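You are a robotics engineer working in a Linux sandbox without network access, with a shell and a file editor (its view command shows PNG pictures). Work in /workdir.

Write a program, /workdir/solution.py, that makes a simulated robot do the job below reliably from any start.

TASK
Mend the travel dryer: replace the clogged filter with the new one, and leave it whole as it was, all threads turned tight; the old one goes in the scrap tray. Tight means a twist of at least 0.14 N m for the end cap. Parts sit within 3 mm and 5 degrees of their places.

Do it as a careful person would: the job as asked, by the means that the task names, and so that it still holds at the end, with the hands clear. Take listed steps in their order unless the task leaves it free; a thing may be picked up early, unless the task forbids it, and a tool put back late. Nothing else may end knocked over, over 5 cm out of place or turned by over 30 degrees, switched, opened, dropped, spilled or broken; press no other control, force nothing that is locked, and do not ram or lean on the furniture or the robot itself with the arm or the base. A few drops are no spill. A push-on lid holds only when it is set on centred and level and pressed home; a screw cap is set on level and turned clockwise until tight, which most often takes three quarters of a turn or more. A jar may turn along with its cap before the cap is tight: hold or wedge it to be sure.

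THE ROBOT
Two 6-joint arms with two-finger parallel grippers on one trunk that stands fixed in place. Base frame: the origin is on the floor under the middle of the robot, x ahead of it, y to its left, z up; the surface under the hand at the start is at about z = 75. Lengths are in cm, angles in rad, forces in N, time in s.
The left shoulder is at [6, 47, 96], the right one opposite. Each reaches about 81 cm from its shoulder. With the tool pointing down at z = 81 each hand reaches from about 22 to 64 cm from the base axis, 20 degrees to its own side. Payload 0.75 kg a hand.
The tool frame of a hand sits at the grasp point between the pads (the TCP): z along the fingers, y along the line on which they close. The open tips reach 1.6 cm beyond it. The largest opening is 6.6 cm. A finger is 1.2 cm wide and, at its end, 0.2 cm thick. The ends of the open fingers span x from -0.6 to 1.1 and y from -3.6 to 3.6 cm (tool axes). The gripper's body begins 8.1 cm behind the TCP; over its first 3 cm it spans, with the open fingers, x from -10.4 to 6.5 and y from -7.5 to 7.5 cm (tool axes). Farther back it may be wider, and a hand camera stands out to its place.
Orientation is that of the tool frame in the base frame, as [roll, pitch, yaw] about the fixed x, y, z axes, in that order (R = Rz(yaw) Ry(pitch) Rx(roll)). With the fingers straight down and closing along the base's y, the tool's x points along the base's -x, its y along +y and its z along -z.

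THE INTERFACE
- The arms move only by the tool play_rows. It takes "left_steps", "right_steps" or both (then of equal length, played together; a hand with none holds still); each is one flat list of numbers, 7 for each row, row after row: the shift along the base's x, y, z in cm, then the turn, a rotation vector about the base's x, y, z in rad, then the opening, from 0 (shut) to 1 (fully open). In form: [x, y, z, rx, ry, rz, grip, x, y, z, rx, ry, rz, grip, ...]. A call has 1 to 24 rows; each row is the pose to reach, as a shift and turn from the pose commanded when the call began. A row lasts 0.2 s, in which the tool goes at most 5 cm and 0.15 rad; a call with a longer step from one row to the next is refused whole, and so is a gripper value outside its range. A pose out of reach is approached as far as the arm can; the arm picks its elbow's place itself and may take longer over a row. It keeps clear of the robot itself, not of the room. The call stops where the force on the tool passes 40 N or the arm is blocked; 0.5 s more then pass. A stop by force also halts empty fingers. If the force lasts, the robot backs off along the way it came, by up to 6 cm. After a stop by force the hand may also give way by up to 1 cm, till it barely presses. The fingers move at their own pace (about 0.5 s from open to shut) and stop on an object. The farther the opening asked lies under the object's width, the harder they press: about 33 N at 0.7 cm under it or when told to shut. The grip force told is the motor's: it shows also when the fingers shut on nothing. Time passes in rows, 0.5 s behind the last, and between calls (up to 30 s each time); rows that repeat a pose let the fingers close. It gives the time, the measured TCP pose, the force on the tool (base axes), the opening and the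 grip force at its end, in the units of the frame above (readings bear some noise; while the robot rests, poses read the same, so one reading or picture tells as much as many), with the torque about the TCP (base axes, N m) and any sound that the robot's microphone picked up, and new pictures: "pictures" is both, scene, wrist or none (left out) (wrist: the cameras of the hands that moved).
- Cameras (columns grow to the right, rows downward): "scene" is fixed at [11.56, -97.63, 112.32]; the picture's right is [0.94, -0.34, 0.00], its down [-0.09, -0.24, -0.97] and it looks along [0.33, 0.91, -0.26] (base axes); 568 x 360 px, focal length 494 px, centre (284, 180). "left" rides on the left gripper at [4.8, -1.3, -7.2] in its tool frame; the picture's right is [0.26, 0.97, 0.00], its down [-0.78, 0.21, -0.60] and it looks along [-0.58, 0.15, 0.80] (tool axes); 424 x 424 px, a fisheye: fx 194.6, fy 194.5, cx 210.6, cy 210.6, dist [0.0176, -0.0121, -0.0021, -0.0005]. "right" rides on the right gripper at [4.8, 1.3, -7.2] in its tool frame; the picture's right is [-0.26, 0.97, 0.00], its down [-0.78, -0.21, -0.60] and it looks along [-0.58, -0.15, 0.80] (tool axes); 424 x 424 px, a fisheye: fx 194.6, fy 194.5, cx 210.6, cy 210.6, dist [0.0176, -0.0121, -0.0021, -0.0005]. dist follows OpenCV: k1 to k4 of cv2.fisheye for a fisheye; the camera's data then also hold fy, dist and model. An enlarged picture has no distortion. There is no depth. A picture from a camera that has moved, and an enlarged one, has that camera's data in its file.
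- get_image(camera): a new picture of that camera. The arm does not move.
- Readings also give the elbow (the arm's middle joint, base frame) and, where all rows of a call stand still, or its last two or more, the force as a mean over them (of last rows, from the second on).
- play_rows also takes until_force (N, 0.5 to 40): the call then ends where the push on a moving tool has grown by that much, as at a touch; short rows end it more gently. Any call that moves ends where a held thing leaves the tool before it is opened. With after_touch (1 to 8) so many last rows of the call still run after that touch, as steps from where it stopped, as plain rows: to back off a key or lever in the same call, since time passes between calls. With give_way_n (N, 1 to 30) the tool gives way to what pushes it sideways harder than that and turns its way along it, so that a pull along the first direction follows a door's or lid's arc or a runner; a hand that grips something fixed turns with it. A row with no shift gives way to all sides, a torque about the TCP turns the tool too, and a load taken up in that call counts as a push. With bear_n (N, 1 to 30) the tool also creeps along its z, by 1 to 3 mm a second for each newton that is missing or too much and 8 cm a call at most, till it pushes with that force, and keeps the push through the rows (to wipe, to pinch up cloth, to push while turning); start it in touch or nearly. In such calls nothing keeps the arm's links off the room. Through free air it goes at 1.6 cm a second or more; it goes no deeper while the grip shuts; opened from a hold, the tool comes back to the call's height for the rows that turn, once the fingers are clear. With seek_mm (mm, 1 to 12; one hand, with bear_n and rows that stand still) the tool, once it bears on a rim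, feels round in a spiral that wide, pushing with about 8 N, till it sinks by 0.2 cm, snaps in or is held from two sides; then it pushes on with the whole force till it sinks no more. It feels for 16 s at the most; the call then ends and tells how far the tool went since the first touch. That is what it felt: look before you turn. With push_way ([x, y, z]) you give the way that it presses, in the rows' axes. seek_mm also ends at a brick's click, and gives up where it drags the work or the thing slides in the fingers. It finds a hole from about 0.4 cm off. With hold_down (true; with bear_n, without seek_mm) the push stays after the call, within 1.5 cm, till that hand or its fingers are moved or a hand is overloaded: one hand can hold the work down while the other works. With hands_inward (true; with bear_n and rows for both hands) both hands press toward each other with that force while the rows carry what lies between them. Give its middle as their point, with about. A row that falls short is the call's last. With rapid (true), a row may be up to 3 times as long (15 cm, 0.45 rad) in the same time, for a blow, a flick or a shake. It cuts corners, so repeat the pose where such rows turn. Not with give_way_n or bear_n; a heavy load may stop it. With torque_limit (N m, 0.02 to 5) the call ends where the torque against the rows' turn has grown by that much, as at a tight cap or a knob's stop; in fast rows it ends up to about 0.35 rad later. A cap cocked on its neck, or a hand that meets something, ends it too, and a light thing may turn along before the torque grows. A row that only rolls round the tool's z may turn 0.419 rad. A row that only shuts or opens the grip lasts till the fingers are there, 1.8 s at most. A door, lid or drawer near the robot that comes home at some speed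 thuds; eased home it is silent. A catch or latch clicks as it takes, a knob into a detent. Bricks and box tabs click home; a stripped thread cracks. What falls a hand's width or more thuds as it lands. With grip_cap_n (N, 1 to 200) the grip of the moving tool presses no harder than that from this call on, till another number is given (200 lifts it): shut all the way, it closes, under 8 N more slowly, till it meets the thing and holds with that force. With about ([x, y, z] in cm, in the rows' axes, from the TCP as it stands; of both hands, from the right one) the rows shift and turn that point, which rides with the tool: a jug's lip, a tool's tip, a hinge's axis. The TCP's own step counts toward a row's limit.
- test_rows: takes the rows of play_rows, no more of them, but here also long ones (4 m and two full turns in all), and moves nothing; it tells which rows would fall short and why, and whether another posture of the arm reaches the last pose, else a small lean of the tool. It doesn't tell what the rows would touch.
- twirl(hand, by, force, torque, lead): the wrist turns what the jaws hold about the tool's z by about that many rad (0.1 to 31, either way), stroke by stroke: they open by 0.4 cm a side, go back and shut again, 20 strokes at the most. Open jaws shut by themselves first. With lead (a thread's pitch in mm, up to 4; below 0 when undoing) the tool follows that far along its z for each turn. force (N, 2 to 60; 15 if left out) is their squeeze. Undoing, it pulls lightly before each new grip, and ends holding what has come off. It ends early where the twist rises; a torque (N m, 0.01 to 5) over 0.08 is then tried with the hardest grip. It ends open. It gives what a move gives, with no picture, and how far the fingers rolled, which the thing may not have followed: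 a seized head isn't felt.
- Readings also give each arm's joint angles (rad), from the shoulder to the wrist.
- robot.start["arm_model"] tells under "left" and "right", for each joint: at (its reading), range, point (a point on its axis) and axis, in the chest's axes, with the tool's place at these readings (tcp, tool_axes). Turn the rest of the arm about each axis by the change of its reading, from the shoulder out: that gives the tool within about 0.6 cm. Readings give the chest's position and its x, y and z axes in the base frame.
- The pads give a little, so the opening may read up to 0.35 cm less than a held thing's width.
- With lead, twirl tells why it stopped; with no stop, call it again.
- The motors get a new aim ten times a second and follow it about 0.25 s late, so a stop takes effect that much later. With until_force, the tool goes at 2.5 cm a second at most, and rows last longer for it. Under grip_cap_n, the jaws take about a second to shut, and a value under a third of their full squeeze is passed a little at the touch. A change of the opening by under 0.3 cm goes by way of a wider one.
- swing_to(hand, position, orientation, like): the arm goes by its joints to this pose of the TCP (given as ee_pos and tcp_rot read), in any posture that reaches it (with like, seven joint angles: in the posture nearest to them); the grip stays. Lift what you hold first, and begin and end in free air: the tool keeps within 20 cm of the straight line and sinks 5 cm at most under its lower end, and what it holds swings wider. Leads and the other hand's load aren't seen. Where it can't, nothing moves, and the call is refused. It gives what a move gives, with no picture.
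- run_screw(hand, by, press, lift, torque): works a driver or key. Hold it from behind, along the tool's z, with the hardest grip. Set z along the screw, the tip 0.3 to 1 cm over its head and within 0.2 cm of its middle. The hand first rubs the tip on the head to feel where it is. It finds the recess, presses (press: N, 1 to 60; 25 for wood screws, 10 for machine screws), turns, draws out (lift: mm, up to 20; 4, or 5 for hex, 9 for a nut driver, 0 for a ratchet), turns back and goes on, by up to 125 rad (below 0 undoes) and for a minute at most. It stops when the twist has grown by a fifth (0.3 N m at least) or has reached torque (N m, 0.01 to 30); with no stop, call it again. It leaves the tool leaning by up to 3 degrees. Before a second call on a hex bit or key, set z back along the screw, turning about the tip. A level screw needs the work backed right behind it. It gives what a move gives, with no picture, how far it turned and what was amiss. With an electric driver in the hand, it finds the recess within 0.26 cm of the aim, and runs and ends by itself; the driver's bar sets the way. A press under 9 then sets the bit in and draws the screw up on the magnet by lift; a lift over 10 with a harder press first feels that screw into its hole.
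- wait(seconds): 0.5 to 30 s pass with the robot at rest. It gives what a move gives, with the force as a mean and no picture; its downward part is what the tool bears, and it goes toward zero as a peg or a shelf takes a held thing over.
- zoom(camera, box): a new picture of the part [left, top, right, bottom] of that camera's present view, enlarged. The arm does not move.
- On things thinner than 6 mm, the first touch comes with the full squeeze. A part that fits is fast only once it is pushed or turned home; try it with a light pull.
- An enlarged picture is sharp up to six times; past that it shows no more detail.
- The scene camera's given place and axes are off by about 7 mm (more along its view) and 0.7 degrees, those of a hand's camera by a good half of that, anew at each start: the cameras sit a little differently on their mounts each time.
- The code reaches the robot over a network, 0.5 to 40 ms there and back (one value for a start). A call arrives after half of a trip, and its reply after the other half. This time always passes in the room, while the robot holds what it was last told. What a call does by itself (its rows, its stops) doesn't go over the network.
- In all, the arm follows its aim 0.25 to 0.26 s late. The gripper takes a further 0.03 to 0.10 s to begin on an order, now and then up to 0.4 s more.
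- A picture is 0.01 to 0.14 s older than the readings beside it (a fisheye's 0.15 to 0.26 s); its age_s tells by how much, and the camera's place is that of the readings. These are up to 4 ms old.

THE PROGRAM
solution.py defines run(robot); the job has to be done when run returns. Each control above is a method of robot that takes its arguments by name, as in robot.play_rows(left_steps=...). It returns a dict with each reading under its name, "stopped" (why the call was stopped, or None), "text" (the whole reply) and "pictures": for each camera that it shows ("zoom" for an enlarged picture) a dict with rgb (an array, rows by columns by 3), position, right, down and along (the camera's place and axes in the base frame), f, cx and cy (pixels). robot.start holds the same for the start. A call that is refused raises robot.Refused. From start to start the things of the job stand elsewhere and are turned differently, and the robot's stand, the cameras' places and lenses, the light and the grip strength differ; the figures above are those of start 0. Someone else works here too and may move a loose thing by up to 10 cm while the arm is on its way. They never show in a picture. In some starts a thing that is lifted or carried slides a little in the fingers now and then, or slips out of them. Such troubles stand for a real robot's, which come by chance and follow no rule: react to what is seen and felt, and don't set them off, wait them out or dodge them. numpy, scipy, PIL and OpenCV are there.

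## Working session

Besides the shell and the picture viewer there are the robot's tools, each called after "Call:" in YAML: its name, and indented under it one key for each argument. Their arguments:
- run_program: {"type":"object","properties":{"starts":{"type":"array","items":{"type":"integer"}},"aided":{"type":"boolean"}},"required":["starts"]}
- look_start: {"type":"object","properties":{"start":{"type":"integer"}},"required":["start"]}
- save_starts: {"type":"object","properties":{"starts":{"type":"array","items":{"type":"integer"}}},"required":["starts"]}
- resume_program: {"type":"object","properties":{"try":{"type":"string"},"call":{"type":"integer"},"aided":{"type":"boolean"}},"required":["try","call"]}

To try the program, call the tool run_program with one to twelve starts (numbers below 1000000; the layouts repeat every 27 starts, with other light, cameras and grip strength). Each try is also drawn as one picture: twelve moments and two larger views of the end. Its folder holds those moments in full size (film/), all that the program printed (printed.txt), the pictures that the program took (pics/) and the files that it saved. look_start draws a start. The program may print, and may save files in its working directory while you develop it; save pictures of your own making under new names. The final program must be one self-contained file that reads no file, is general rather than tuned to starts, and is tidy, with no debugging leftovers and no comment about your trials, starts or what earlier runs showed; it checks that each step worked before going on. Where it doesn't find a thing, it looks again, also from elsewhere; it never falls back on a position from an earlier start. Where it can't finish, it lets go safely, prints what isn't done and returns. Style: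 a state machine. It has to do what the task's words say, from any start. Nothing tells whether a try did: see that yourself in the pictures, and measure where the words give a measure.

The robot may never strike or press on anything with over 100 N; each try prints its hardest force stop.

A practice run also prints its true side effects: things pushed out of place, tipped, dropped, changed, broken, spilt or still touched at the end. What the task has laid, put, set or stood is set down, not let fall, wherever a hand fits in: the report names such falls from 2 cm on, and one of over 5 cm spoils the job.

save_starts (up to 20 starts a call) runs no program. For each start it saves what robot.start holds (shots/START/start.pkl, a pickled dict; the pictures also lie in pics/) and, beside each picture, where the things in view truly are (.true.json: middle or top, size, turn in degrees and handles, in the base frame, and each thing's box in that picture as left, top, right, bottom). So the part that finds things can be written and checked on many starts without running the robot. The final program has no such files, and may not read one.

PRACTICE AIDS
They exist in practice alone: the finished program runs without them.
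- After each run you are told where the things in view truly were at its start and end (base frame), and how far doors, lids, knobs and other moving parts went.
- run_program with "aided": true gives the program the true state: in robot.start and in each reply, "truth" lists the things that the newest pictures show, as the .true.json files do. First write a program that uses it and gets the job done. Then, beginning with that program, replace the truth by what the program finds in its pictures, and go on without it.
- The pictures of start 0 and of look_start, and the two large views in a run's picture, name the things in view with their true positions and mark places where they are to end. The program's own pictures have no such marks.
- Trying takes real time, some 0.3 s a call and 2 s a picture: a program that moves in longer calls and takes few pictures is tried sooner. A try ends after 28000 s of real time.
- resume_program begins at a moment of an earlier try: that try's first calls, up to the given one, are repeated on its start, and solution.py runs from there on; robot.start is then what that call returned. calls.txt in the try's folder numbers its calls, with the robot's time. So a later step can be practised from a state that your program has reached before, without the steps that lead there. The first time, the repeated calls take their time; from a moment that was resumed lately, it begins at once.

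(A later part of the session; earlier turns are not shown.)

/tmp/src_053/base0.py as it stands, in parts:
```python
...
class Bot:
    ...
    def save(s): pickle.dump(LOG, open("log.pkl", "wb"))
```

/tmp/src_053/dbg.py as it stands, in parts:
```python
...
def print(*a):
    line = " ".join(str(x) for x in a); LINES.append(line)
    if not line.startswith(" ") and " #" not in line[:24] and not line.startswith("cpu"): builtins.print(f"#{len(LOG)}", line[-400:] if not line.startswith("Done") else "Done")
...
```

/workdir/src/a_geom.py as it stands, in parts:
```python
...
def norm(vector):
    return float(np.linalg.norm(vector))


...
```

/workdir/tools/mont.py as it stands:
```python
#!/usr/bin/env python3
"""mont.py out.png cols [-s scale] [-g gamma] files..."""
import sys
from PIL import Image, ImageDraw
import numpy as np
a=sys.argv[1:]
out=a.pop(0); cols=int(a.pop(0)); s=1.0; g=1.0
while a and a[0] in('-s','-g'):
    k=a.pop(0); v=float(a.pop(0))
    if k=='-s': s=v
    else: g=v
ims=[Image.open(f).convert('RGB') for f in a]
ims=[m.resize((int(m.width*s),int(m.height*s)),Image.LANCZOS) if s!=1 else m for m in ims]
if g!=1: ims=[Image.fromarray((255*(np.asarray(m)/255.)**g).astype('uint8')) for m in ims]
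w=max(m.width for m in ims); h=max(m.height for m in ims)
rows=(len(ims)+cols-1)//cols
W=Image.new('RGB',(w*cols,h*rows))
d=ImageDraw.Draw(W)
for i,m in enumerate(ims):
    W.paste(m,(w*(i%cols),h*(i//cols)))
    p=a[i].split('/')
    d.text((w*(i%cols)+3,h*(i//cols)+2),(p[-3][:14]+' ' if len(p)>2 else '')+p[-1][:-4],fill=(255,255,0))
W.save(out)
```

Call:
run_program:
  starts: [718071,735811,308834,652302,973792,665723,155694,779422,902354,193686,292372,924497]

```text
start 718071: the program ran to its end; ended at 461 s after 302 calls; force stops 0; side effects: none; picture: runs/055_start718071/film.png
truly, at the start (base frame, cm): cordless travel dryer middle [33.0, 9.4, 83.4], turned -96.0 degrees; new filter middle [38.8, 30.1, 76.5], turned 75.0 degrees; end cap middle [33.4, 13.3, 92.5], turned -96.0 degrees; scrap tray top [31.2, -14.6, 75.4], turned -80.0 degrees; scrap tray middle [31.2, -14.6, 76.4], turned -80.0 degrees; old toothbrush middle [51.0, 1.5, 75.8], turned -10.0 degrees; sponge middle [50.0, 25.0, 76.6]; brush-cleaning rake middle [50.1, 8.0, 75.7], turned 10.0 degrees; spray bottle trigger middle [65.3, 49.5, 97.5], turned to -0.0 degrees (shut 0.0, open 20.0); hair dryer plug middle [52.8, 47.5, 79.1], turned -90.0 degrees; lilac hairbrush middle [55.6, 16.0, 76.4], turned 3.0 degrees; plastic cup middle [65.5, 25.0, 80.0], turned -90.0 degrees
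truly, at the end (base frame, cm): cordless travel dryer middle [31.3, 10.1, 83.4], turned -93.0 degrees; end cap middle [31.6, 14.0, 92.5], turned 15.0 degrees; clogged filter middle [31.6, -14.4, 76.9], turned -55.0 degrees; scrap tray top [31.2, -14.6, 75.4], turned -80.0 degrees; scrap tray middle [31.2, -14.6, 76.4], turned -80.0 degrees; sponge middle [50.0, 25.0, 76.6]; hair dryer plug middle [52.8, 47.5, 79.1], turned -90.0 degrees; spray bottle trigger middle [65.3, 49.5, 97.5], turned to -0.0 degrees (shut 0.0, open 20.0); dryer leaflet middle [66.5, -23.5, 88.3], turned -90.0 degrees; brush-cleaning rake middle [50.1, 8.0, 75.7], turned 10.0 degrees; lilac hairbrush middle [55.6, 16.0, 76.4], turned 3.0 degrees
truly, parts that move: spray bottle trigger turns from 0 (shut) to 20 (open) degrees: -0 at the start, -0 to -0 on the way, -0 at the end; hair dryer switch slides from 0 (shut) to 24 (open) mm: -0 at the start, -0 to -0 on the way, -0 at the end
Done: take out the clogged filter; put it in the scrap tray; put in the new filter and the mesh cage, and turn the end cap tight; take the hands clear

start 735811: the program ran to its end; ended at 441 s after 290 calls; force stops 0; side effects: none; picture: runs/055_start735811/film.png
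truly, at the start (base frame, cm): cordless travel dryer middle [27.2, -5.5, 83.4], turned -74.0 degrees; new filter middle [29.4, 9.8, 76.5], turned -176.0 degrees; end cap middle [26.1, -1.7, 92.5], turned -74.0 degrees; scrap tray top [31.3, -28.3, 75.4], turned -118.0 degrees; scrap tray middle [31.3, -28.3, 76.4], turned -118.0 degrees; sponge middle [50.0, 15.0, 76.6]; brush-cleaning rake middle [50.1, -2.0, 75.7], turned 10.0 degrees; old toothbrush middle [51.0, -8.5, 75.8], turned -10.0 degrees; lilac hairbrush middle [55.6, 6.0, 76.4], turned 3.0 degrees
truly, at the end (base frame, cm): cordless travel dryer middle [26.2, -5.5, 83.4], turned -73.0 degrees; end cap middle [25.1, -1.7, 92.5], turned 38.0 degrees; clogged filter middle [31.5, -28.0, 76.9], turned -13.0 degrees; scrap tray top [31.3, -28.3, 75.4], turned -118.0 degrees; scrap tray middle [31.3, -28.3, 76.4], turned -118.0 degrees; hair dryer plug middle [52.8, 37.5, 79.1], turned -90.0 degrees; sponge middle [50.0, 15.0, 76.6]; old toothbrush middle [51.0, -8.5, 75.8], turned -10.0 degrees; dryer leaflet middle [68.5, -33.5, 88.3], turned -89.0 degrees
truly, parts that move: spray bottle trigger turns from 0 (shut) to 20 (open) degrees: -0 at the start, -0 to -0 on the way, -0 at the end; hair dryer switch slides from 0 (shut) to 24 (open) mm: -0 at the start, -0 to -0 on the way, -0 at the end; top right table drawer slides from 0 (shut) to 344 (open) mm: 0 at the start, 0 to 0 on the way, 0 at the end
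Done: take out the clogged filter; put it in the scrap tray; put in the new filter and the mesh cage, and turn the end cap tight; take the hands clear

start 308834: the program ran to its end; ended at 439 s after 296 calls; force stops 0; side effects: none; picture: runs/055_start308834/film.png
truly, at the start (base frame, cm): cordless travel dryer middle [35.3, 5.1, 83.4], turned -96.0 degrees; new filter middle [31.2, 22.5, 76.5], turned -141.0 degrees; end cap middle [35.7, 9.0, 92.5], turned -96.0 degrees; scrap tray top [43.1, -17.6, 75.4], turned -104.0 degrees; scrap tray middle [43.1, -17.6, 76.4], turned -104.0 degrees; sponge middle [55.0, 25.0, 76.6]; old toothbrush middle [56.0, 1.5, 75.8], turned -10.0 degrees; brush-cleaning rake middle [55.1, 8.0, 75.7], turned 10.0 degrees
truly, at the end (base frame, cm): cordless travel dryer middle [34.7, 5.6, 83.4], turned -95.0 degrees; end cap middle [35.0, 9.5, 92.5], turned 20.0 degrees; clogged filter middle [43.0, -17.6, 76.9], turned -151.0 degrees; scrap tray top [43.1, -17.5, 75.4], turned -104.0 degrees; scrap tray middle [43.1, -17.5, 76.4], turned -104.0 degrees; sponge middle [55.0, 25.0, 76.6]; hair dryer plug middle [57.8, 47.5, 79.1], turned -90.0 degrees; spray bottle trigger middle [70.3, 49.5, 97.5], turned to -0.0 degrees (shut 0.0, open 20.0)
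truly, parts that move: spray bottle trigger turns from 0 (shut) to 20 (open) degrees: -0 at the start, -0 to -0 on the way, -0 at the end; top left table drawer slides from 0 (shut) to 344 (open) mm: 0 at the start, 0 to 0 on the way, 0 at the end; centre table drawer slides from 0 (shut) to 344 (open) mm: 0 at the start, 0 to 0 on the way, 0 at the end; middle left table drawer slides from 0 (shut) to 344 (open) mm: 0 at the start, 0 to 0 on the way, 0 at the end; hair dryer switch slides from 0 (shut) to 24 (open) mm: -0 at the start, -0 to -0 on the way, -0 at the end
Done: take out the clogged filter; put it in the scrap tray; put in the new filter and the mesh cage, and turn the end cap tight; take the hands clear

start 652302: the program ran to its end; ended at 445 s after 286 calls; force stops 0; side effects: none; picture: runs/055_start652302/film.png
truly, at the start (base frame, cm): cordless travel dryer middle [33.3, 10.9, 83.4], turned -145.0 degrees; new filter middle [36.3, 34.1, 76.5], turned -113.0 degrees; end cap middle [36.5, 13.1, 92.5], turned -145.0 degrees; scrap tray top [46.0, -10.0, 75.4], turned -68.0 degrees; scrap tray middle [46.0, -10.0, 76.4], turned -68.0 degrees; old toothbrush middle [56.0, 6.5, 75.8], turned -10.0 degrees; brush-cleaning rake middle [55.1, 13.0, 75.7], turned 10.0 degrees
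truly, at the end (base frame, cm): cordless travel dryer middle [32.4, 11.5, 83.4], turned -142.0 degrees; end cap middle [35.4, 13.9, 92.5], turned 2.0 degrees; clogged filter middle [46.4, -10.2, 76.9], turned -129.0 degrees; scrap tray top [46.0, -9.9, 75.4], turned -68.0 degrees; sponge middle [55.0, 30.0, 76.6]; scrap tray middle [46.0, -9.9, 76.4], turned -68.0 degrees; brush-cleaning rake middle [55.1, 13.0, 75.7], turned 10.0 degrees; hair dryer plug middle [57.8, 52.5, 79.1], turned -90.0 degrees
truly, parts that move: spray bottle trigger turns from 0 (shut) to 20 (open) degrees: -0 at the start, -0 to -0 on the way, -0 at the end; top left table drawer slides from 0 (shut) to 344 (open) mm: 0 at the start, 0 to 0 on the way, 0 at the end; hair dryer switch slides from 0 (shut) to 24 (open) mm: -0 at the start, -0 to -0 on the way, -0 at the end
Done: take out the clogged filter; put it in the scrap tray; put in the new filter and the mesh cage, and turn the end cap tight; take the hands clear

start 973792: the program ran to its end; ended at 435 s after 277 calls; force stops 0; side effects: none; picture: runs/055_start973792/film.png
truly, at the start (base frame, cm): cordless travel dryer middle [27.8, 8.2, 83.4], turned -107.0 degrees; new filter middle [32.3, 32.4, 76.5], turned 8.0 degrees; end cap middle [29.0, 11.9, 92.5], turned -107.0 degrees; scrap tray top [30.5, -16.0, 75.4], turned -85.0 degrees; scrap tray middle [30.5, -16.0, 76.4], turned -85.0 degrees; old toothbrush middle [51.0, 6.5, 75.8], turned -10.0 degrees; brush-cleaning rake middle [50.1, 13.0, 75.7], turned 10.0 degrees
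truly, at the end (base frame, cm): cordless travel dryer middle [27.2, 8.5, 83.4], turned -106.0 degrees; end cap middle [28.2, 12.3, 92.5], turned 7.0 degrees; clogged filter middle [30.9, -15.8, 76.9], turned -113.0 degrees; scrap tray top [30.5, -16.0, 75.4], turned -85.0 degrees; scrap tray middle [30.5, -16.0, 76.4], turned -85.0 degrees; sponge middle [50.0, 30.0, 76.6]; hair dryer plug middle [52.8, 52.5, 79.1], turned -90.0 degrees; brush-cleaning rake middle [50.1, 13.0, 75.7], turned 10.0 degrees; lilac hairbrush middle [55.6, 21.0, 76.4], turned 3.0 degrees; plastic cup middle [65.5, 30.0, 80.0], turned -90.0 degrees; old toothbrush middle [51.0, 6.5, 75.8], turned -10.0 degrees
truly, parts that move: spray bottle trigger turns from 0 (shut) to 20 (open) degrees: -0 at the start, -0 to -0 on the way, -0 at the end; hair dryer switch slides from 0 (shut) to 24 (open) mm: -0 at the start, -0 to -0 on the way, -0 at the end
Done: take out the clogged filter; put it in the scrap tray; put in the new filter and the mesh cage, and turn the end cap tight; take the hands clear

start 665723: the program ran to its end; ended at 471 s after 320 calls; force stops 0; side effects: none; picture: runs/055_start665723/film.png
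truly, at the start (base frame, cm): cordless travel dryer middle [25.3, 1.5, 83.4], turned -84.0 degrees; new filter middle [38.4, 3.2, 76.5], turned -167.0 degrees; end cap middle [24.9, 5.4, 92.5], turned -84.0 degrees; scrap tray top [27.0, -20.1, 75.4], turned -108.0 degrees; scrap tray middle [27.0, -20.1, 76.4], turned -108.0 degrees; sponge middle [50.0, 20.0, 76.6]; old toothbrush middle [51.0, -3.5, 75.8], turned -10.0 degrees; brush-cleaning rake middle [50.1, 3.0, 75.7], turned 10.0 degrees; lilac hairbrush middle [55.6, 11.0, 76.4], turned 3.0 degrees; hair dryer plug middle [52.8, 42.5, 79.1], turned -90.0 degrees; plastic cup middle [65.5, 20.0, 80.0], turned -90.0 degrees
truly, at the end (base frame, cm): cordless travel dryer middle [24.2, 1.8, 83.4], turned -80.0 degrees; end cap middle [23.6, 5.7, 92.5], turned 32.0 degrees; clogged filter middle [26.6, -19.4, 76.9], turned -65.0 degrees; scrap tray top [27.0, -20.1, 75.4], turned -108.0 degrees; scrap tray middle [27.0, -20.1, 76.4], turned -108.0 degrees; hair dryer plug middle [52.8, 42.5, 79.1], turned -90.0 degrees; sponge middle [50.0, 20.0, 76.6]; spray bottle trigger middle [65.3, 44.5, 97.5], turned to -0.0 degrees (shut 0.0, open 20.0); dryer leaflet middle [66.5, -28.5, 88.3], turned -90.0 degrees
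truly, parts that move: spray bottle trigger turns from 0 (shut) to 20 (open) degrees: -0 at the start, -0 to -0 on the way, -0 at the end; hair dryer switch slides from 0 (shut) to 24 (open) mm: -0 at the start, -0 to -0 on the way, -0 at the end
Done: take out the clogged filter; put it in the scrap tray; put in the new filter and the mesh cage, and turn the end cap tight; take the hands clear

start 155694: the program ran to its end; ended at 439 s after 288 calls; force stops 0; side effects: none; picture: runs/055_start155694/film.png
truly, at the start (base frame, cm): cordless travel dryer middle [27.0, 5.7, 83.4], turned -90.0 degrees; new filter middle [30.2, 23.1, 76.5], turned -38.0 degrees; end cap middle [27.0, 9.6, 92.5], turned -90.0 degrees; scrap tray top [31.0, -22.8, 75.4], turned -127.0 degrees; sponge middle [50.0, 20.0, 76.6]; scrap tray middle [31.0, -22.8, 76.4], turned -127.0 degrees; brush-cleaning rake middle [50.1, 3.0, 75.7], turned 10.0 degrees; old toothbrush middle [51.0, -3.5, 75.8], turned -10.0 degrees; lilac hairbrush middle [55.6, 11.0, 76.4], turned 3.0 degrees; plastic cup middle [65.5, 20.0, 80.0], turned -90.0 degrees; spray bottle trigger middle [65.3, 44.5, 97.5], turned to -0.0 degrees (shut 0.0, open 20.0)
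truly, at the end (base frame, cm): cordless travel dryer middle [27.0, 6.2, 83.4], turned -89.0 degrees; end cap middle [26.9, 10.1, 92.5], turned 31.0 degrees; clogged filter middle [31.3, -22.5, 76.9], turned -138.0 degrees; scrap tray top [31.0, -22.8, 75.4], turned -127.0 degrees; scrap tray middle [31.0, -22.8, 76.4], turned -127.0 degrees; hair dryer plug middle [52.8, 42.5, 79.1], turned -90.0 degrees; sponge middle [50.0, 20.0, 76.6]; dryer leaflet middle [66.4, -28.4, 88.3], turned -90.0 degrees
truly, parts that move: spray bottle trigger turns from 0 (shut) to 20 (open) degrees: -0 at the start, -0 to -0 on the way, -0 at the end; hair dryer switch slides from 0 (shut) to 24 (open) mm: -0 at the start, -0 to -0 on the way, -0 at the end
Done: take out the clogged filter; put it in the scrap tray; put in the new filter and the mesh cage, and turn the end cap tight; take the hands clear

start 779422: the program ran to its end; ended at 434 s after 280 calls; force stops 0; side effects: none; picture: runs/055_start779422/film.png
truly, at the start (base frame, cm): cordless travel dryer middle [27.9, 12.1, 83.4], turned -123.0 degrees; new filter middle [28.5, 37.0, 76.5], turned -178.0 degrees; end cap middle [30.0, 15.3, 92.5], turned -123.0 degrees; scrap tray top [35.1, -9.0, 75.4], turned -67.0 degrees; pink hairbrush middle [62.9, -51.8, 76.4], turned -5.0 degrees; mint hairbrush middle [62.6, -39.8, 76.4], turned 6.0 degrees; long hair tangle middle [67.4, -51.7, 78.2]; flat hair tangle middle [66.7, -39.5, 78.2]; round hair tangle middle [70.6, -38.8, 78.2]
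truly, at the end (base frame, cm): cordless travel dryer middle [27.0, 12.5, 83.4], turned -122.0 degrees; end cap middle [29.1, 15.9, 92.5], turned -11.0 degrees; clogged filter middle [35.2, -8.5, 76.9], turned -77.0 degrees; scrap tray top [35.2, -9.0, 75.4], turned -67.0 degrees; sponge middle [50.0, 35.0, 76.6]; brush-cleaning rake middle [50.1, 18.0, 75.7], turned 10.0 degrees; scrap tray middle [35.2, -9.0, 76.4], turned -67.0 degrees; lilac hairbrush middle [55.6, 26.0, 76.4], turned 3.0 degrees; old toothbrush middle [51.0, 11.5, 75.8], turned -10.0 degrees; hair dryer plug middle [52.8, 57.5, 79.1], turned -90.0 degrees
truly, parts that move: spray bottle trigger turns from 0 (shut) to 20 (open) degrees: -0 at the start, -0 to -0 on the way, -0 at the end; hair dryer switch slides from 0 (shut) to 24 (open) mm: -0 at the start, -0 to -0 on the way, -0 at the end
Done: take out the clogged filter; put it in the scrap tray; put in the new filter and the mesh cage, and turn the end cap tight; take the hands clear

start 902354: the program ran to its end; ended at 460 s after 295 calls; force stops 0; side effects: none; picture: runs/055_start902354/film.png
truly, at the start (base frame, cm): cordless travel dryer middle [25.3, 6.5, 83.4], turned -85.0 degrees; new filter middle [36.7, -1.4, 76.5], turned -111.0 degrees; end cap middle [25.0, 10.4, 92.5], turned -85.0 degrees; scrap tray top [38.2, -15.4, 75.4], turned -86.0 degrees; sponge middle [50.0, 25.0, 76.6]; scrap tray middle [38.2, -15.4, 76.4], turned -86.0 degrees; spray bottle trigger middle [65.3, 49.5, 97.5], turned to -0.0 degrees (shut 0.0, open 20.0); lilac hairbrush middle [55.6, 16.0, 76.4], turned 3.0 degrees; brush-cleaning rake middle [50.1, 8.0, 75.7], turned 10.0 degrees; old toothbrush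 middle [51.0, 1.5, 75.8], turned -10.0 degrees; plastic cup middle [65.5, 25.0, 80.0], turned -90.0 degrees; spray bottle middle [69.0, 49.5, 88.5], turned 0.0 degrees
truly, at the end (base frame, cm): cordless travel dryer middle [24.3, 7.0, 83.4], turned -85.0 degrees; end cap middle [23.9, 10.9, 92.5], turned 34.0 degrees; clogged filter middle [38.3, -14.9, 76.9], turned -120.0 degrees; scrap tray top [38.2, -15.4, 75.4], turned -86.0 degrees; scrap tray middle [38.2, -15.4, 76.4], turned -86.0 degrees; sponge middle [50.0, 25.0, 76.6]; hair dryer plug middle [52.8, 47.5, 79.1], turned -90.0 degrees; spray bottle trigger middle [65.3, 49.5, 97.5], turned to -0.0 degrees (shut 0.0, open 20.0); brush-cleaning rake middle [50.1, 8.0, 75.7], turned 10.0 degrees; dryer leaflet middle [66.5, -23.5, 88.3], turned -90.0 degrees; lilac hairbrush middle [55.6, 16.0, 76.4], turned 3.0 degrees
truly, parts that move: spray bottle trigger turns from 0 (shut) to 20 (open) degrees: -0 at the start, -0 to -0 on the way, -0 at the end; hair dryer switch slides from 0 (shut) to 24 (open) mm: -0 at the start, -0 to -0 on the way, -0 at the end
Done: take out the clogged filter; put it in the scrap tray; put in the new filter and the mesh cage, and turn the end cap tight; take the hands clear

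start 193686: the program ran to its end; ended at 546 s after 359 calls; force stops 0; side effects: none; picture: runs/055_start193686/film.png
truly, at the start (base frame, cm): cordless travel dryer middle [28.0, -0.3, 83.4], turned -60.0 degrees; new filter middle [26.9, 21.0, 76.5], turned -61.0 degrees; end cap middle [26.0, 3.0, 92.5], turned -60.0 degrees; scrap tray top [29.3, -26.8, 75.4], turned -64.0 degrees; sponge middle [50.0, 20.0, 76.6]; scrap tray middle [29.3, -26.8, 76.4], turned -64.0 degrees; brush-cleaning rake middle [50.1, 3.0, 75.7], turned 10.0 degrees; old toothbrush middle [51.0, -3.5, 75.8], turned -10.0 degrees; lilac hairbrush middle [55.6, 11.0, 76.4], turned 3.0 degrees; plastic cup middle [65.5, 20.0, 80.0], turned -90.0 degrees; hair dryer plug middle [52.8, 42.5, 79.1], turned -90.0 degrees
truly, at the end (base frame, cm): cordless travel dryer middle [27.4, 0.2, 83.4], turned -59.0 degrees; end cap middle [25.4, 3.5, 92.5], turned 56.0 degrees; clogged filter middle [29.9, -26.5, 76.9], turned -18.0 degrees; scrap tray top [29.3, -26.8, 75.4], turned -64.0 degrees; scrap tray middle [29.3, -26.8, 76.4], turned -64.0 degrees; hair dryer plug middle [52.8, 42.5, 79.1], turned -90.0 degrees; sponge middle [50.0, 20.0, 76.6]; dryer leaflet middle [66.5, -28.5, 88.3], turned -90.0 degrees
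truly, parts that move: spray bottle trigger turns from 0 (shut) to 20 (open) degrees: -0 at the start, -0 to -0 on the way, -0 at the end; centre table drawer slides from 0 (shut) to 344 (open) mm: 0 at the start, 0 to 0 on the way, 0 at the end; hair dryer switch slides from 0 (shut) to 24 (open) mm: -0 at the start, -0 to -0 on the way, -0 at the end; top right table drawer slides from 0 (shut) to 344 (open) mm: 0 at the start, 0 to 0 on the way, 0 at the end
Trouble: the new filter is not under the left hand
Trouble: the new filter is not under the left hand
Done: take out the clogged filter; put it in the scrap tray; put in the new filter and the mesh cage, and turn the end cap tight; take the hands clear

start 292372: the program ran to its end; ended at 509 s after 333 calls; force stops 0; side effects: none; picture: runs/055_start292372/film.png
truly, at the start (base frame, cm): cordless travel dryer middle [36.8, 8.9, 83.4], turned -80.0 degrees; new filter middle [41.3, 30.9, 76.5], turned -112.0 degrees; end cap middle [36.1, 12.8, 92.5], turned -80.0 degrees; scrap tray top [37.2, -11.5, 75.4], turned -103.0 degrees; scrap tray middle [37.2, -11.5, 76.4], turned -103.0 degrees; old toothbrush middle [56.0, 6.5, 75.8], turned -10.0 degrees; brush-cleaning rake middle [55.1, 13.0, 75.7], turned 10.0 degrees; sponge middle [55.0, 30.0, 76.6]
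truly, at the end (base frame, cm): cordless travel dryer middle [35.9, 9.5, 83.4], turned -78.0 degrees; end cap middle [35.0, 13.3, 92.5], turned 28.0 degrees; clogged filter middle [37.7, -11.4, 76.9], turned -28.0 degrees; scrap tray top [37.2, -11.5, 75.4], turned -103.0 degrees; scrap tray middle [37.2, -11.5, 76.4], turned -103.0 degrees; sponge middle [55.0, 30.0, 76.6]; brush-cleaning rake middle [55.1, 13.0, 75.7], turned 10.0 degrees; hair dryer plug middle [57.8, 52.5, 79.1], turned -90.0 degrees
truly, parts that move: spray bottle trigger turns from 0 (shut) to 20 (open) degrees: -0 at the start, -0 to -0 on the way, -0 at the end; hair dryer switch slides from 0 (shut) to 24 (open) mm: -0 at the start, -0 to -0 on the way, -0 at the end
Trouble: the mesh cage is not under the left hand
Done: take out the clogged filter; put it in the scrap tray; put in the new filter and the mesh cage, and turn the end cap tight; take the hands clear

start 924497: the program ran to its end; ended at 455 s after 304 calls; force stops 0; side effects: none; picture: runs/055_start924497/film.png
truly, at the start (base frame, cm): cordless travel dryer middle [29.7, 14.6, 83.4], turned -70.0 degrees; new filter middle [27.0, 35.1, 76.5], turned 88.0 degrees; end cap middle [28.3, 18.2, 92.5], turned -70.0 degrees; scrap tray top [32.1, -10.3, 75.4], turned -83.0 degrees; pink hairbrush middle [62.9, -51.8, 76.4], turned -5.0 degrees; mint hairbrush middle [62.6, -39.8, 76.4], turned 6.0 degrees; flat hair tangle middle [66.7, -39.5, 78.2]; long hair tangle middle [67.4, -51.7, 78.2]; round hair tangle middle [70.6, -38.8, 78.2]; small hair tangle middle [71.6, -52.6, 78.2]; sponge middle [50.0, 35.0, 76.6]
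truly, at the end (base frame, cm): cordless travel dryer middle [29.3, 15.1, 83.4], turned -69.0 degrees; end cap middle [27.9, 18.8, 92.5], turned 57.0 degrees; clogged filter middle [32.0, -10.1, 76.9], turned -111.0 degrees; scrap tray top [32.1, -10.3, 75.4], turned -83.0 degrees; sponge middle [50.0, 35.0, 76.6]; scrap tray middle [32.1, -10.3, 76.4], turned -83.0 degrees; brush-cleaning rake middle [50.1, 18.0, 75.7], turned 10.0 degrees; lilac hairbrush middle [55.6, 26.0, 76.4], turned 3.0 degrees; old toothbrush middle [51.0, 11.5, 75.8], turned -10.0 degrees; hair dryer plug middle [52.8, 57.5, 79.1], turned -90.0 degrees
truly, parts that move: spray bottle trigger turns from 0 (shut) to 20 (open) degrees: -0 at the start, -0 to -0 on the way, -0 at the end; hair dryer switch slides from 0 (shut) to 24 (open) mm: -0 at the start, -0 to -0 on the way, -0 at the end
Done: take out the clogged filter; put it in the scrap tray; put in the new filter and the mesh cage, and turn the end cap tight; take the hands clear
```

```bash
cd /workdir; python3 -c "print(735811%27,155694%27,193686%27)"; ls shots | tr '\n' ' '; grep -h -o '"name": "dryer leaflet"[^}]*' shots/7/pics/*.true.json | head -3; cat tools/knocks.py; ls runs/055_start735811/film; python3 tools/mont.py /tmp/m.png 3 -s 0.7 -g 0.8 runs/055_start735811/film/*.png
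```

```text
7 12 15
0 1 10 11 12 13 14 15 16 17 18 19 2 20 21 210003 22 23 24 25 26 27074 3 4 4068 5 6 7 8 81103 9 #!/usr/bin/env python3
"""knocks.py run... : long left moves during which the holding right hand moved"""
import sys,glob,pickle,numpy as np
np.set_printoptions(precision=1,suppress=True,linewidth=200)
tot=0
for run in sys.argv[1:]:
    for f in sorted(glob.glob(f'/workdir/runs/{run}_*/log.pkl')):
        L=pickle.load(open(f,'rb'))['log']; tot+=1
        for (_,_,_,a),(n,c,kw,b) in zip(L,L[1:]):
            if c=='play_rows' and 'left_steps' in kw and 2.6<a['right_gripper_width']<3.7:
                way=np.array(b['left_ee_pos'])-a['left_ee_pos']; moved=np.linalg.norm(np.array(b['right_ee_pos'])-a['right_ee_pos'])
                if np.linalg.norm(way)>3.9 and moved>0.1: print(f.split('/')[-2],n,np.array(a['left_ee_pos']),np.array(b['left_ee_pos']),'w',b['left_gripper_width'],'right moved %.2f'%moved)
print(tot,'tries')
00_0s.png
01_23s.png
02_53s.png
03_72s.png
04_99s.png
05_124s.png
06_159s.png
07_197s.png
08_246s.png
09_291s.png
10_362s.png
11_441s.png
```

View /tmp/m.png

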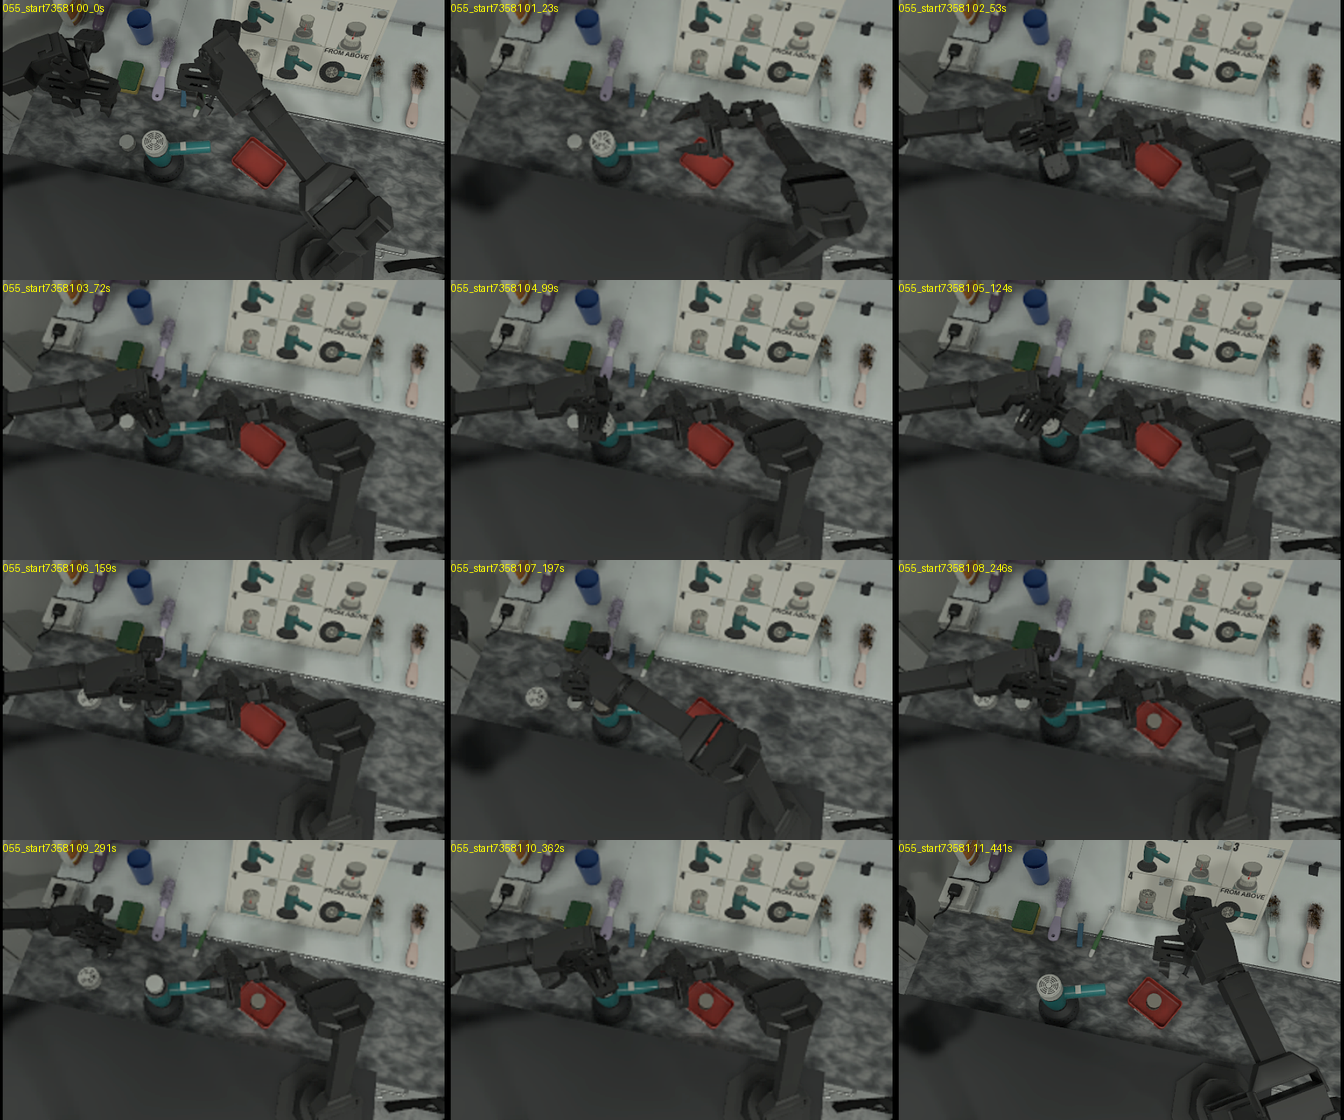

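```bash
cd /workdir; python3 - <<'EOF'
import cv2, glob, numpy as np, json
fs=sorted(glob.glob("runs/055_start735811/film/*.png")); ims=[cv2.imread(f,0).astype(np.float32) for f in fs]
print(ims[0].shape)
ref=ims[2]; x0,y0,x1,y1=440,10,540,60
t=ref[y0:y1,x0:x1]
for f,m in zip(fs,ims):
    r=cv2.matchTemplate(m,t,cv2.TM_CCOEFF_NORMED); _,v,_,loc=cv2.minMaxLoc(r); print(f[-12:],loc[0]-x0,loc[1]-y0,round(v,3))
for s in (7,12,15,0):
    for f in glob.glob(f"shots/{s}/pics/*.true.json"):
        d=json.load(open(f))
        for t in (d if isinstance(d,list) else d.get("things",d.get("truth",[]))):
            if "leaflet" in t["name"]: print(s,f[-25:],t)
EOF
```

```text
(400, 640)
lm/00_0s.png 0 0 0.965
m/01_23s.png 0 0 1.0
m/02_53s.png 0 0 1.0
m/03_72s.png 0 0 1.0
m/04_99s.png 0 0 1.0
/05_124s.png 0 0 1.0
/06_159s.png 0 0 1.0
/07_197s.png 0 0 1.0
/08_246s.png 0 0 1.0
/09_291s.png 0 0 1.0
/10_362s.png 0 0 1.0
/11_441s.png 0 0 0.922
15 /pics/000_scene.true.json {'name': 'dryer leaflet', 'centre': [66.5, -28.5, 88.3], 'size': [42.0, 19.3, 26.5], 'yaw': -90.0, 'tilt': 0, 'foot_top_z': [75.0, 101.5], 'box': [287, 0, 504, 100]}
15 /pics/000_right.true.json {'name': 'dryer leaflet', 'centre': [66.5, -28.5, 88.3], 'size': [42.0, 19.3, 26.5], 'yaw': -90.0, 'tilt': 0, 'foot_top_z': [75.0, 101.5], 'box': [116, 212, 304, 347]}
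15 5/pics/000_left.true.json {'name': 'dryer leaflet', 'centre': [66.5, -28.5, 88.3], 'size': [42.0, 19.3, 26.5], 'yaw': -90.0, 'tilt': 0, 'foot_top_z': [75.0, 101.5], 'box': [36, 240, 122, 297]}
```

```bash
cd /workdir; for s in 193686 292372; do ls runs/055_start$s/pics | grep png | sed 's/.png//; s/_zoom/z/; s/_left/L/; s/_right/R/' | tr '\n' ' ' | cut -c230-900; echo; done
```

```text
 152z 154z 156z 159z 161z 164R 166z 173z 175R 180z 181R 183z 184R 190L 191z 195L 196z 198z 211L 212z 213z 215L 216z 220z 221R 223z 230L 231z 235L 236z 237z 238z 241L 242z 244L 245z 247z 249z 261L 262z 264L 265z 270z 271R 273z 278L 279z 284L 285z 287z 289z 295z 297z 299z 302z 306z 309L 310z 312z 314z 320z 322z 324z 326z 330z 336L 337z 339z 341z 347z 349z 351z 353z 356z 365z 368z 370z 381z 383z 385z 399z 

 150z 152z 154z 158z 159z 164R 166z 172z 174R 179z 180R 182z 189L 190z 194L 195z 197L 198z 201z 203z 208z 210z 213z 215z 219z 224L 225z 227z 239L 240z 241z 242z 244L 245z 246z 247z 248z 253L 254z 255z 256z 258L 259z 261L 262z 264L 265z 267z 270z 275z 276R 279z 288z 290z 292z 294z 296z 298z 303z 307L 308z 310z 312z 314z 320z 322z 324z 326z 328z 330z 340z 342z 354z 356z 358z 370z 
```

```bash
cd /workdir; cat > tools/strip.py <<'EOF'
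import sys, glob
from PIL import Image, ImageDraw
import numpy as np
cols,S=int(sys.argv[1]),int(sys.argv[2]); items=[]
for a in sys.argv[3:]:
    if "s" in a: run=a.replace("s","_start")
    else: items.append((run,glob.glob(f"/workdir/runs/{run}/pics/{int(a):03d}_*.png")[0]))
W=Image.new("RGB",(cols*S,S*-(-len(items)//cols))); d=ImageDraw.Draw(W)
for i,(run,f) in enumerate(items):
    m=Image.open(f).convert("RGB").resize((S,S),Image.LANCZOS)
    m=Image.fromarray((255*(np.asarray(m)/255.)**0.75).astype("uint8"))
    W.paste(m,(S*(i%cols),S*(i//cols))); d.text((S*(i%cols)+3,S*(i//cols)+2),run[9:]+" "+f.split("/")[-1][:-4],fill=(255,255,0))
W.save("/tmp/m.png")
EOF
python3 tools/strip.py 5 270 055s193686 195 196 198 235 241 244 245 247 249 284 055s292372 224 225 227 258 261
```

```text
(no output)
```

View /tmp/m.png

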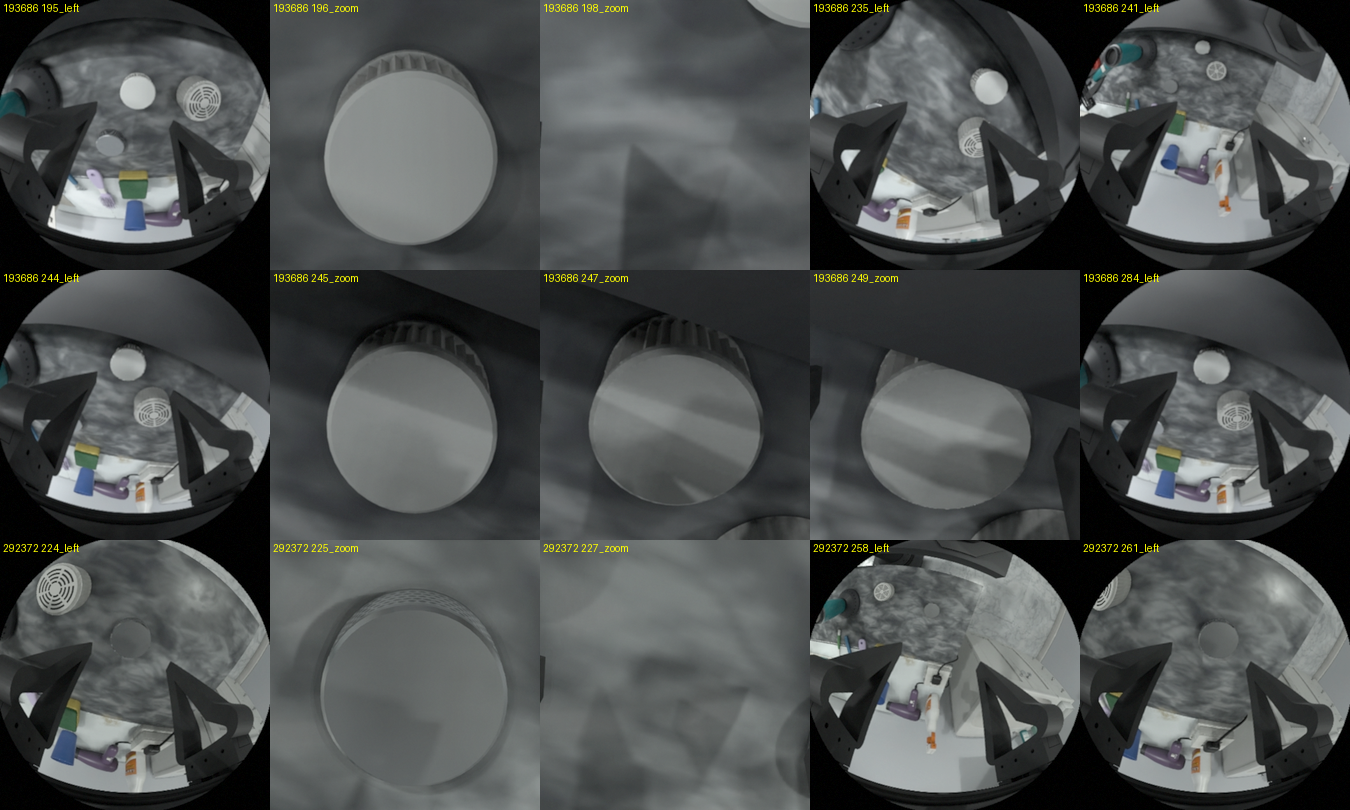

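```bash
cd /workdir; for n in 241_left 244_left 245_zoom 247_zoom 249_zoom 284_left 285_zoom 287_zoom 289_zoom; do python3 -c "
import json,sys; d=json.load(open('runs/055_start193686/pics/$n.json')); print('$n', {k:(v if not isinstance(v,list) else [round(x,2) for x in v]) for k,v in d.items() if k in ('position','right','down','along','f','cx','cy')})"; done; python3 tools/strip.py 4 330 055s193686 241 244 284 285 287 289 295 297
```

```text
241_left {'position': [23.29, 28.0, 116.18], 'right': [-0.26, 0.96, -0.03], 'down': [0.77, 0.23, 0.59], 'along': [0.58, 0.13, -0.81], 'f': 194.6, 'cx': 210.6, 'cy': 210.6}
244_left {'position': [16.28, 22.68, 91.56], 'right': [-0.31, 0.95, -0.03], 'down': [0.74, 0.26, 0.62], 'along': [0.6, 0.17, -0.79], 'f': 194.6, 'cx': 210.6, 'cy': 210.6}
245_zoom {'position': [16.28, 22.67, 91.55], 'right': [-0.31, 0.95, -0.04], 'down': [0.74, 0.26, 0.62], 'along': [0.6, 0.16, -0.79], 'f': 897.4, 'cx': 268.3, 'cy': 552.0}
247_zoom {'position': [16.32, 22.02, 87.48], 'right': [-0.31, 0.95, -0.03], 'down': [0.76, 0.27, 0.59], 'along': [0.57, 0.17, -0.8], 'f': 718.9, 'cx': 227.3, 'cy': 371.8}
249_zoom {'position': [16.53, 21.81, 85.51], 'right': [-0.31, 0.95, -0.03], 'down': [0.75, 0.27, 0.6], 'along': [0.58, 0.17, -0.8], 'f': 607.2, 'cx': 206.5, 'cy': 318.6}
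284_left {'position': [16.34, 22.28, 91.18], 'right': [-0.31, 0.95, -0.03], 'down': [0.75, 0.26, 0.61], 'along': [0.59, 0.16, -0.79], 'f': 194.6, 'cx': 210.6, 'cy': 210.6}
285_zoom {'position': [16.34, 22.28, 91.18], 'right': [-0.31, 0.95, -0.03], 'down': [0.75, 0.26, 0.61], 'along': [0.59, 0.16, -0.79], 'f': 905.1, 'cx': 241.6, 'cy': 529.4}
287_zoom {'position': [16.43, 21.99, 87.76], 'right': [-0.31, 0.95, -0.03], 'down': [0.76, 0.26, 0.6], 'along': [0.58, 0.17, -0.8], 'f': 721.4, 'cx': 220.8, 'cy': 391.2}
289_zoom {'position': [16.55, 21.93, 85.46], 'right': [-0.3, 0.95, -0.03], 'down': [0.76, 0.26, 0.6], 'along': [0.58, 0.16, -0.8], 'f': 608.4, 'cx': 206.5, 'cy': 315.2}
```

View /tmp/m.png

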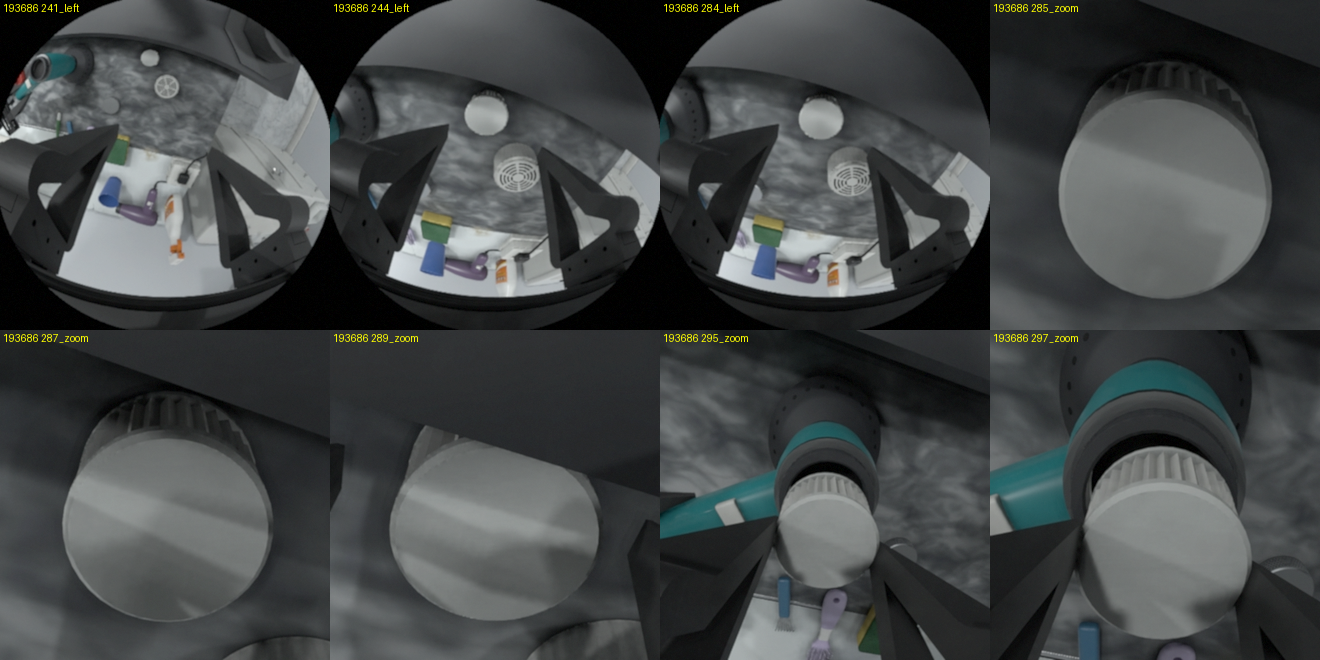

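View /workdir/runs/055_start193686/film.png

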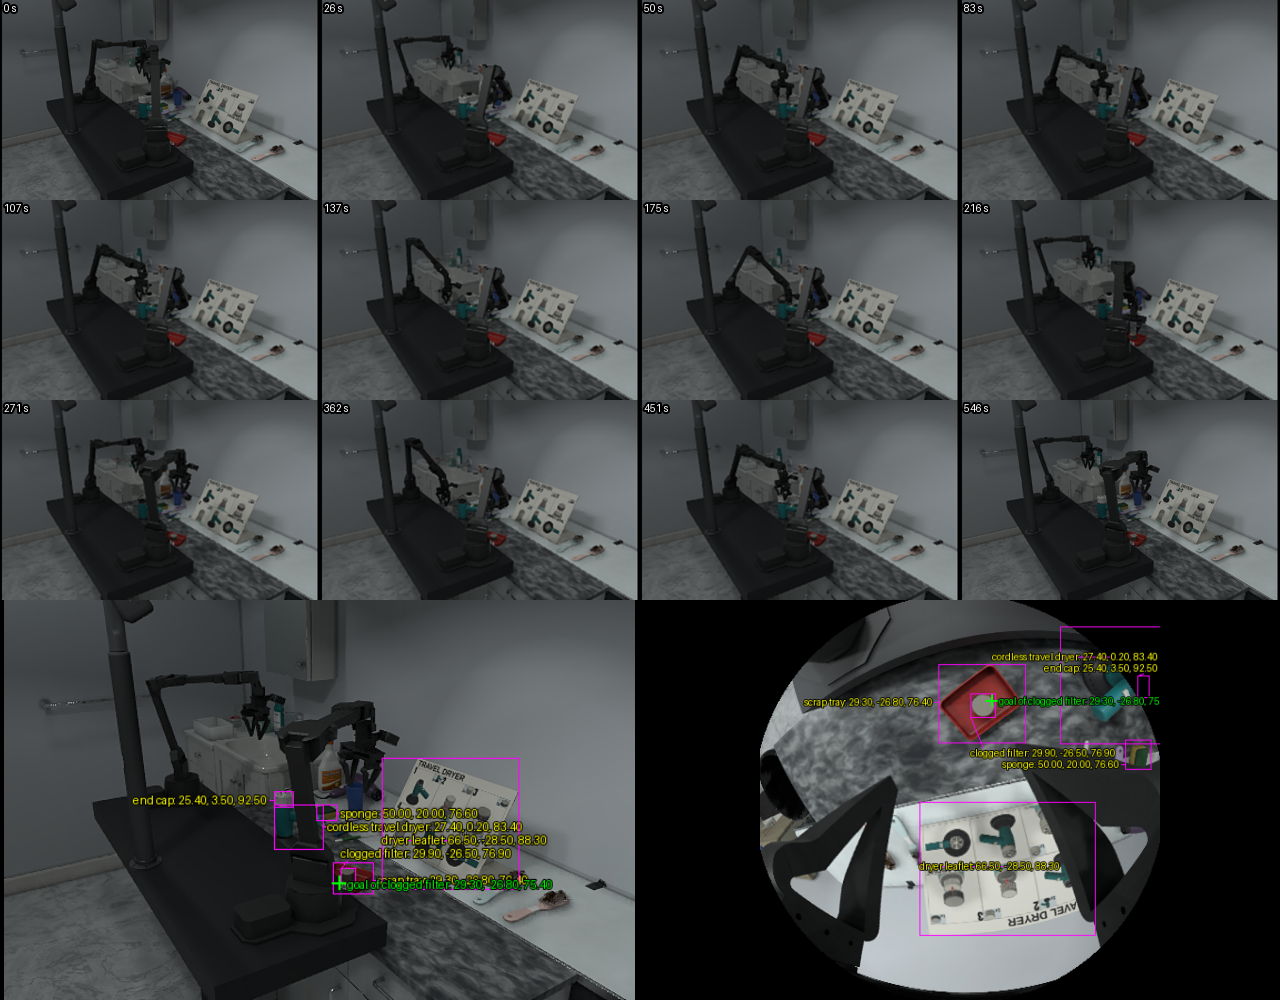

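```bash
cd /workdir; python3 - <<'EOF'
import json, numpy as np
from PIL import Image
# (picture, pixel in a 330-px or 270-px thumbnail, thumbnail size)
obs=[("285_zoom",(150,3),330),("285_zoom",(325,66),330),("287_zoom",(200,72),330),("287_zoom",(325,112),330),("289_zoom",(90,95),330),("289_zoom",(270,152),330),
     ("247_zoom",(160,52),270),("247_zoom",(265,88),270),("249_zoom",(85,80),270),("249_zoom",(220,123),270)]
A=[];b=[]
for n,(u,v),S in obs:
    d=json.load(open(f"runs/055_start193686/pics/{n}.json")); w=Image.open(f"runs/055_start193686/pics/{n}.png").width
    r=np.array(d["along"])+np.array(d["right"])*(u*w/S-d["cx"])/d["f"]+np.array(d["down"])*(v*w/S-d["cy"])/d["f"]
    p=np.array(d["position"]); nrm=np.array([r[2],-r[0]]); nrm/=np.linalg.norm(nrm); A.append(nrm); b.append(nrm@p[[0,2]])
    print(n,p[[0,2]].round(2),"slope dx/dz",round(r[0]/-r[2],3))
x,res,*_=np.linalg.lstsq(np.array(A),np.array(b),rcond=None); print(x,np.array(A)@x-b)
EOF
python3 tools/moved.py 2>/dev/null | tail -30; head -30 tools/moved.py
```

```text
285_zoom [16.34 91.18] slope dx/dz 0.145
285_zoom [16.34 91.18] slope dx/dz 0.143
287_zoom [16.43 87.76] slope dx/dz 0.237
287_zoom [16.43 87.76] slope dx/dz 0.23
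289_zoom [16.55 85.46] slope dx/dz 0.391
289_zoom [16.55 85.46] slope dx/dz 0.39
247_zoom [16.32 87.48] slope dx/dz 0.244
247_zoom [16.32 87.48] slope dx/dz 0.241
249_zoom [16.53 85.51] slope dx/dz 0.384
249_zoom [16.53 85.51] slope dx/dz 0.379
[17.50112954 82.97166661] [ 0.03164426  0.01207918  0.06232934  0.03138319  0.02124595  0.01893718
 -0.08052492 -0.09130054  0.00342485 -0.00869622]
#!/usr/bin/env python3
"""moved.py glob: things that moved between pictures while no hand was near (aided runs)"""
import sys,pickle,glob,numpy as np
np.set_printoptions(precision=1,suppress=True)
for f in sorted(glob.glob(f'/workdir/runs/{sys.argv[1]}*/log.pkl')):
    d=pickle.load(open(f,'rb')); last={}; near={}
    for n,c,kw,r in [(0,'',{},d['start'])]+d['log']:
        for name,(m,p) in last.items():
            near[name]=min(near.get(name,99),*(np.linalg.norm(np.array(r[s+'_ee_pos'])-p) for s in('left','right')))
        if c in('','zoom','get_image'):
            for t in r.get('truth',[]):
                if 'centre' in t:
                    p=np.array(t['centre']); k=t['name']
                    if k in last and np.linalg.norm(p-last[k][1])>0.8 and near.get(k,99)>8.5: print(f.split('/')[-2],k,last[k],n,p,round(near[k]))
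                    last[k]=(n,p); near[k]=min(np.linalg.norm(np.array(r[s+'_ee_pos'])-p) for s in('left','right'))
```

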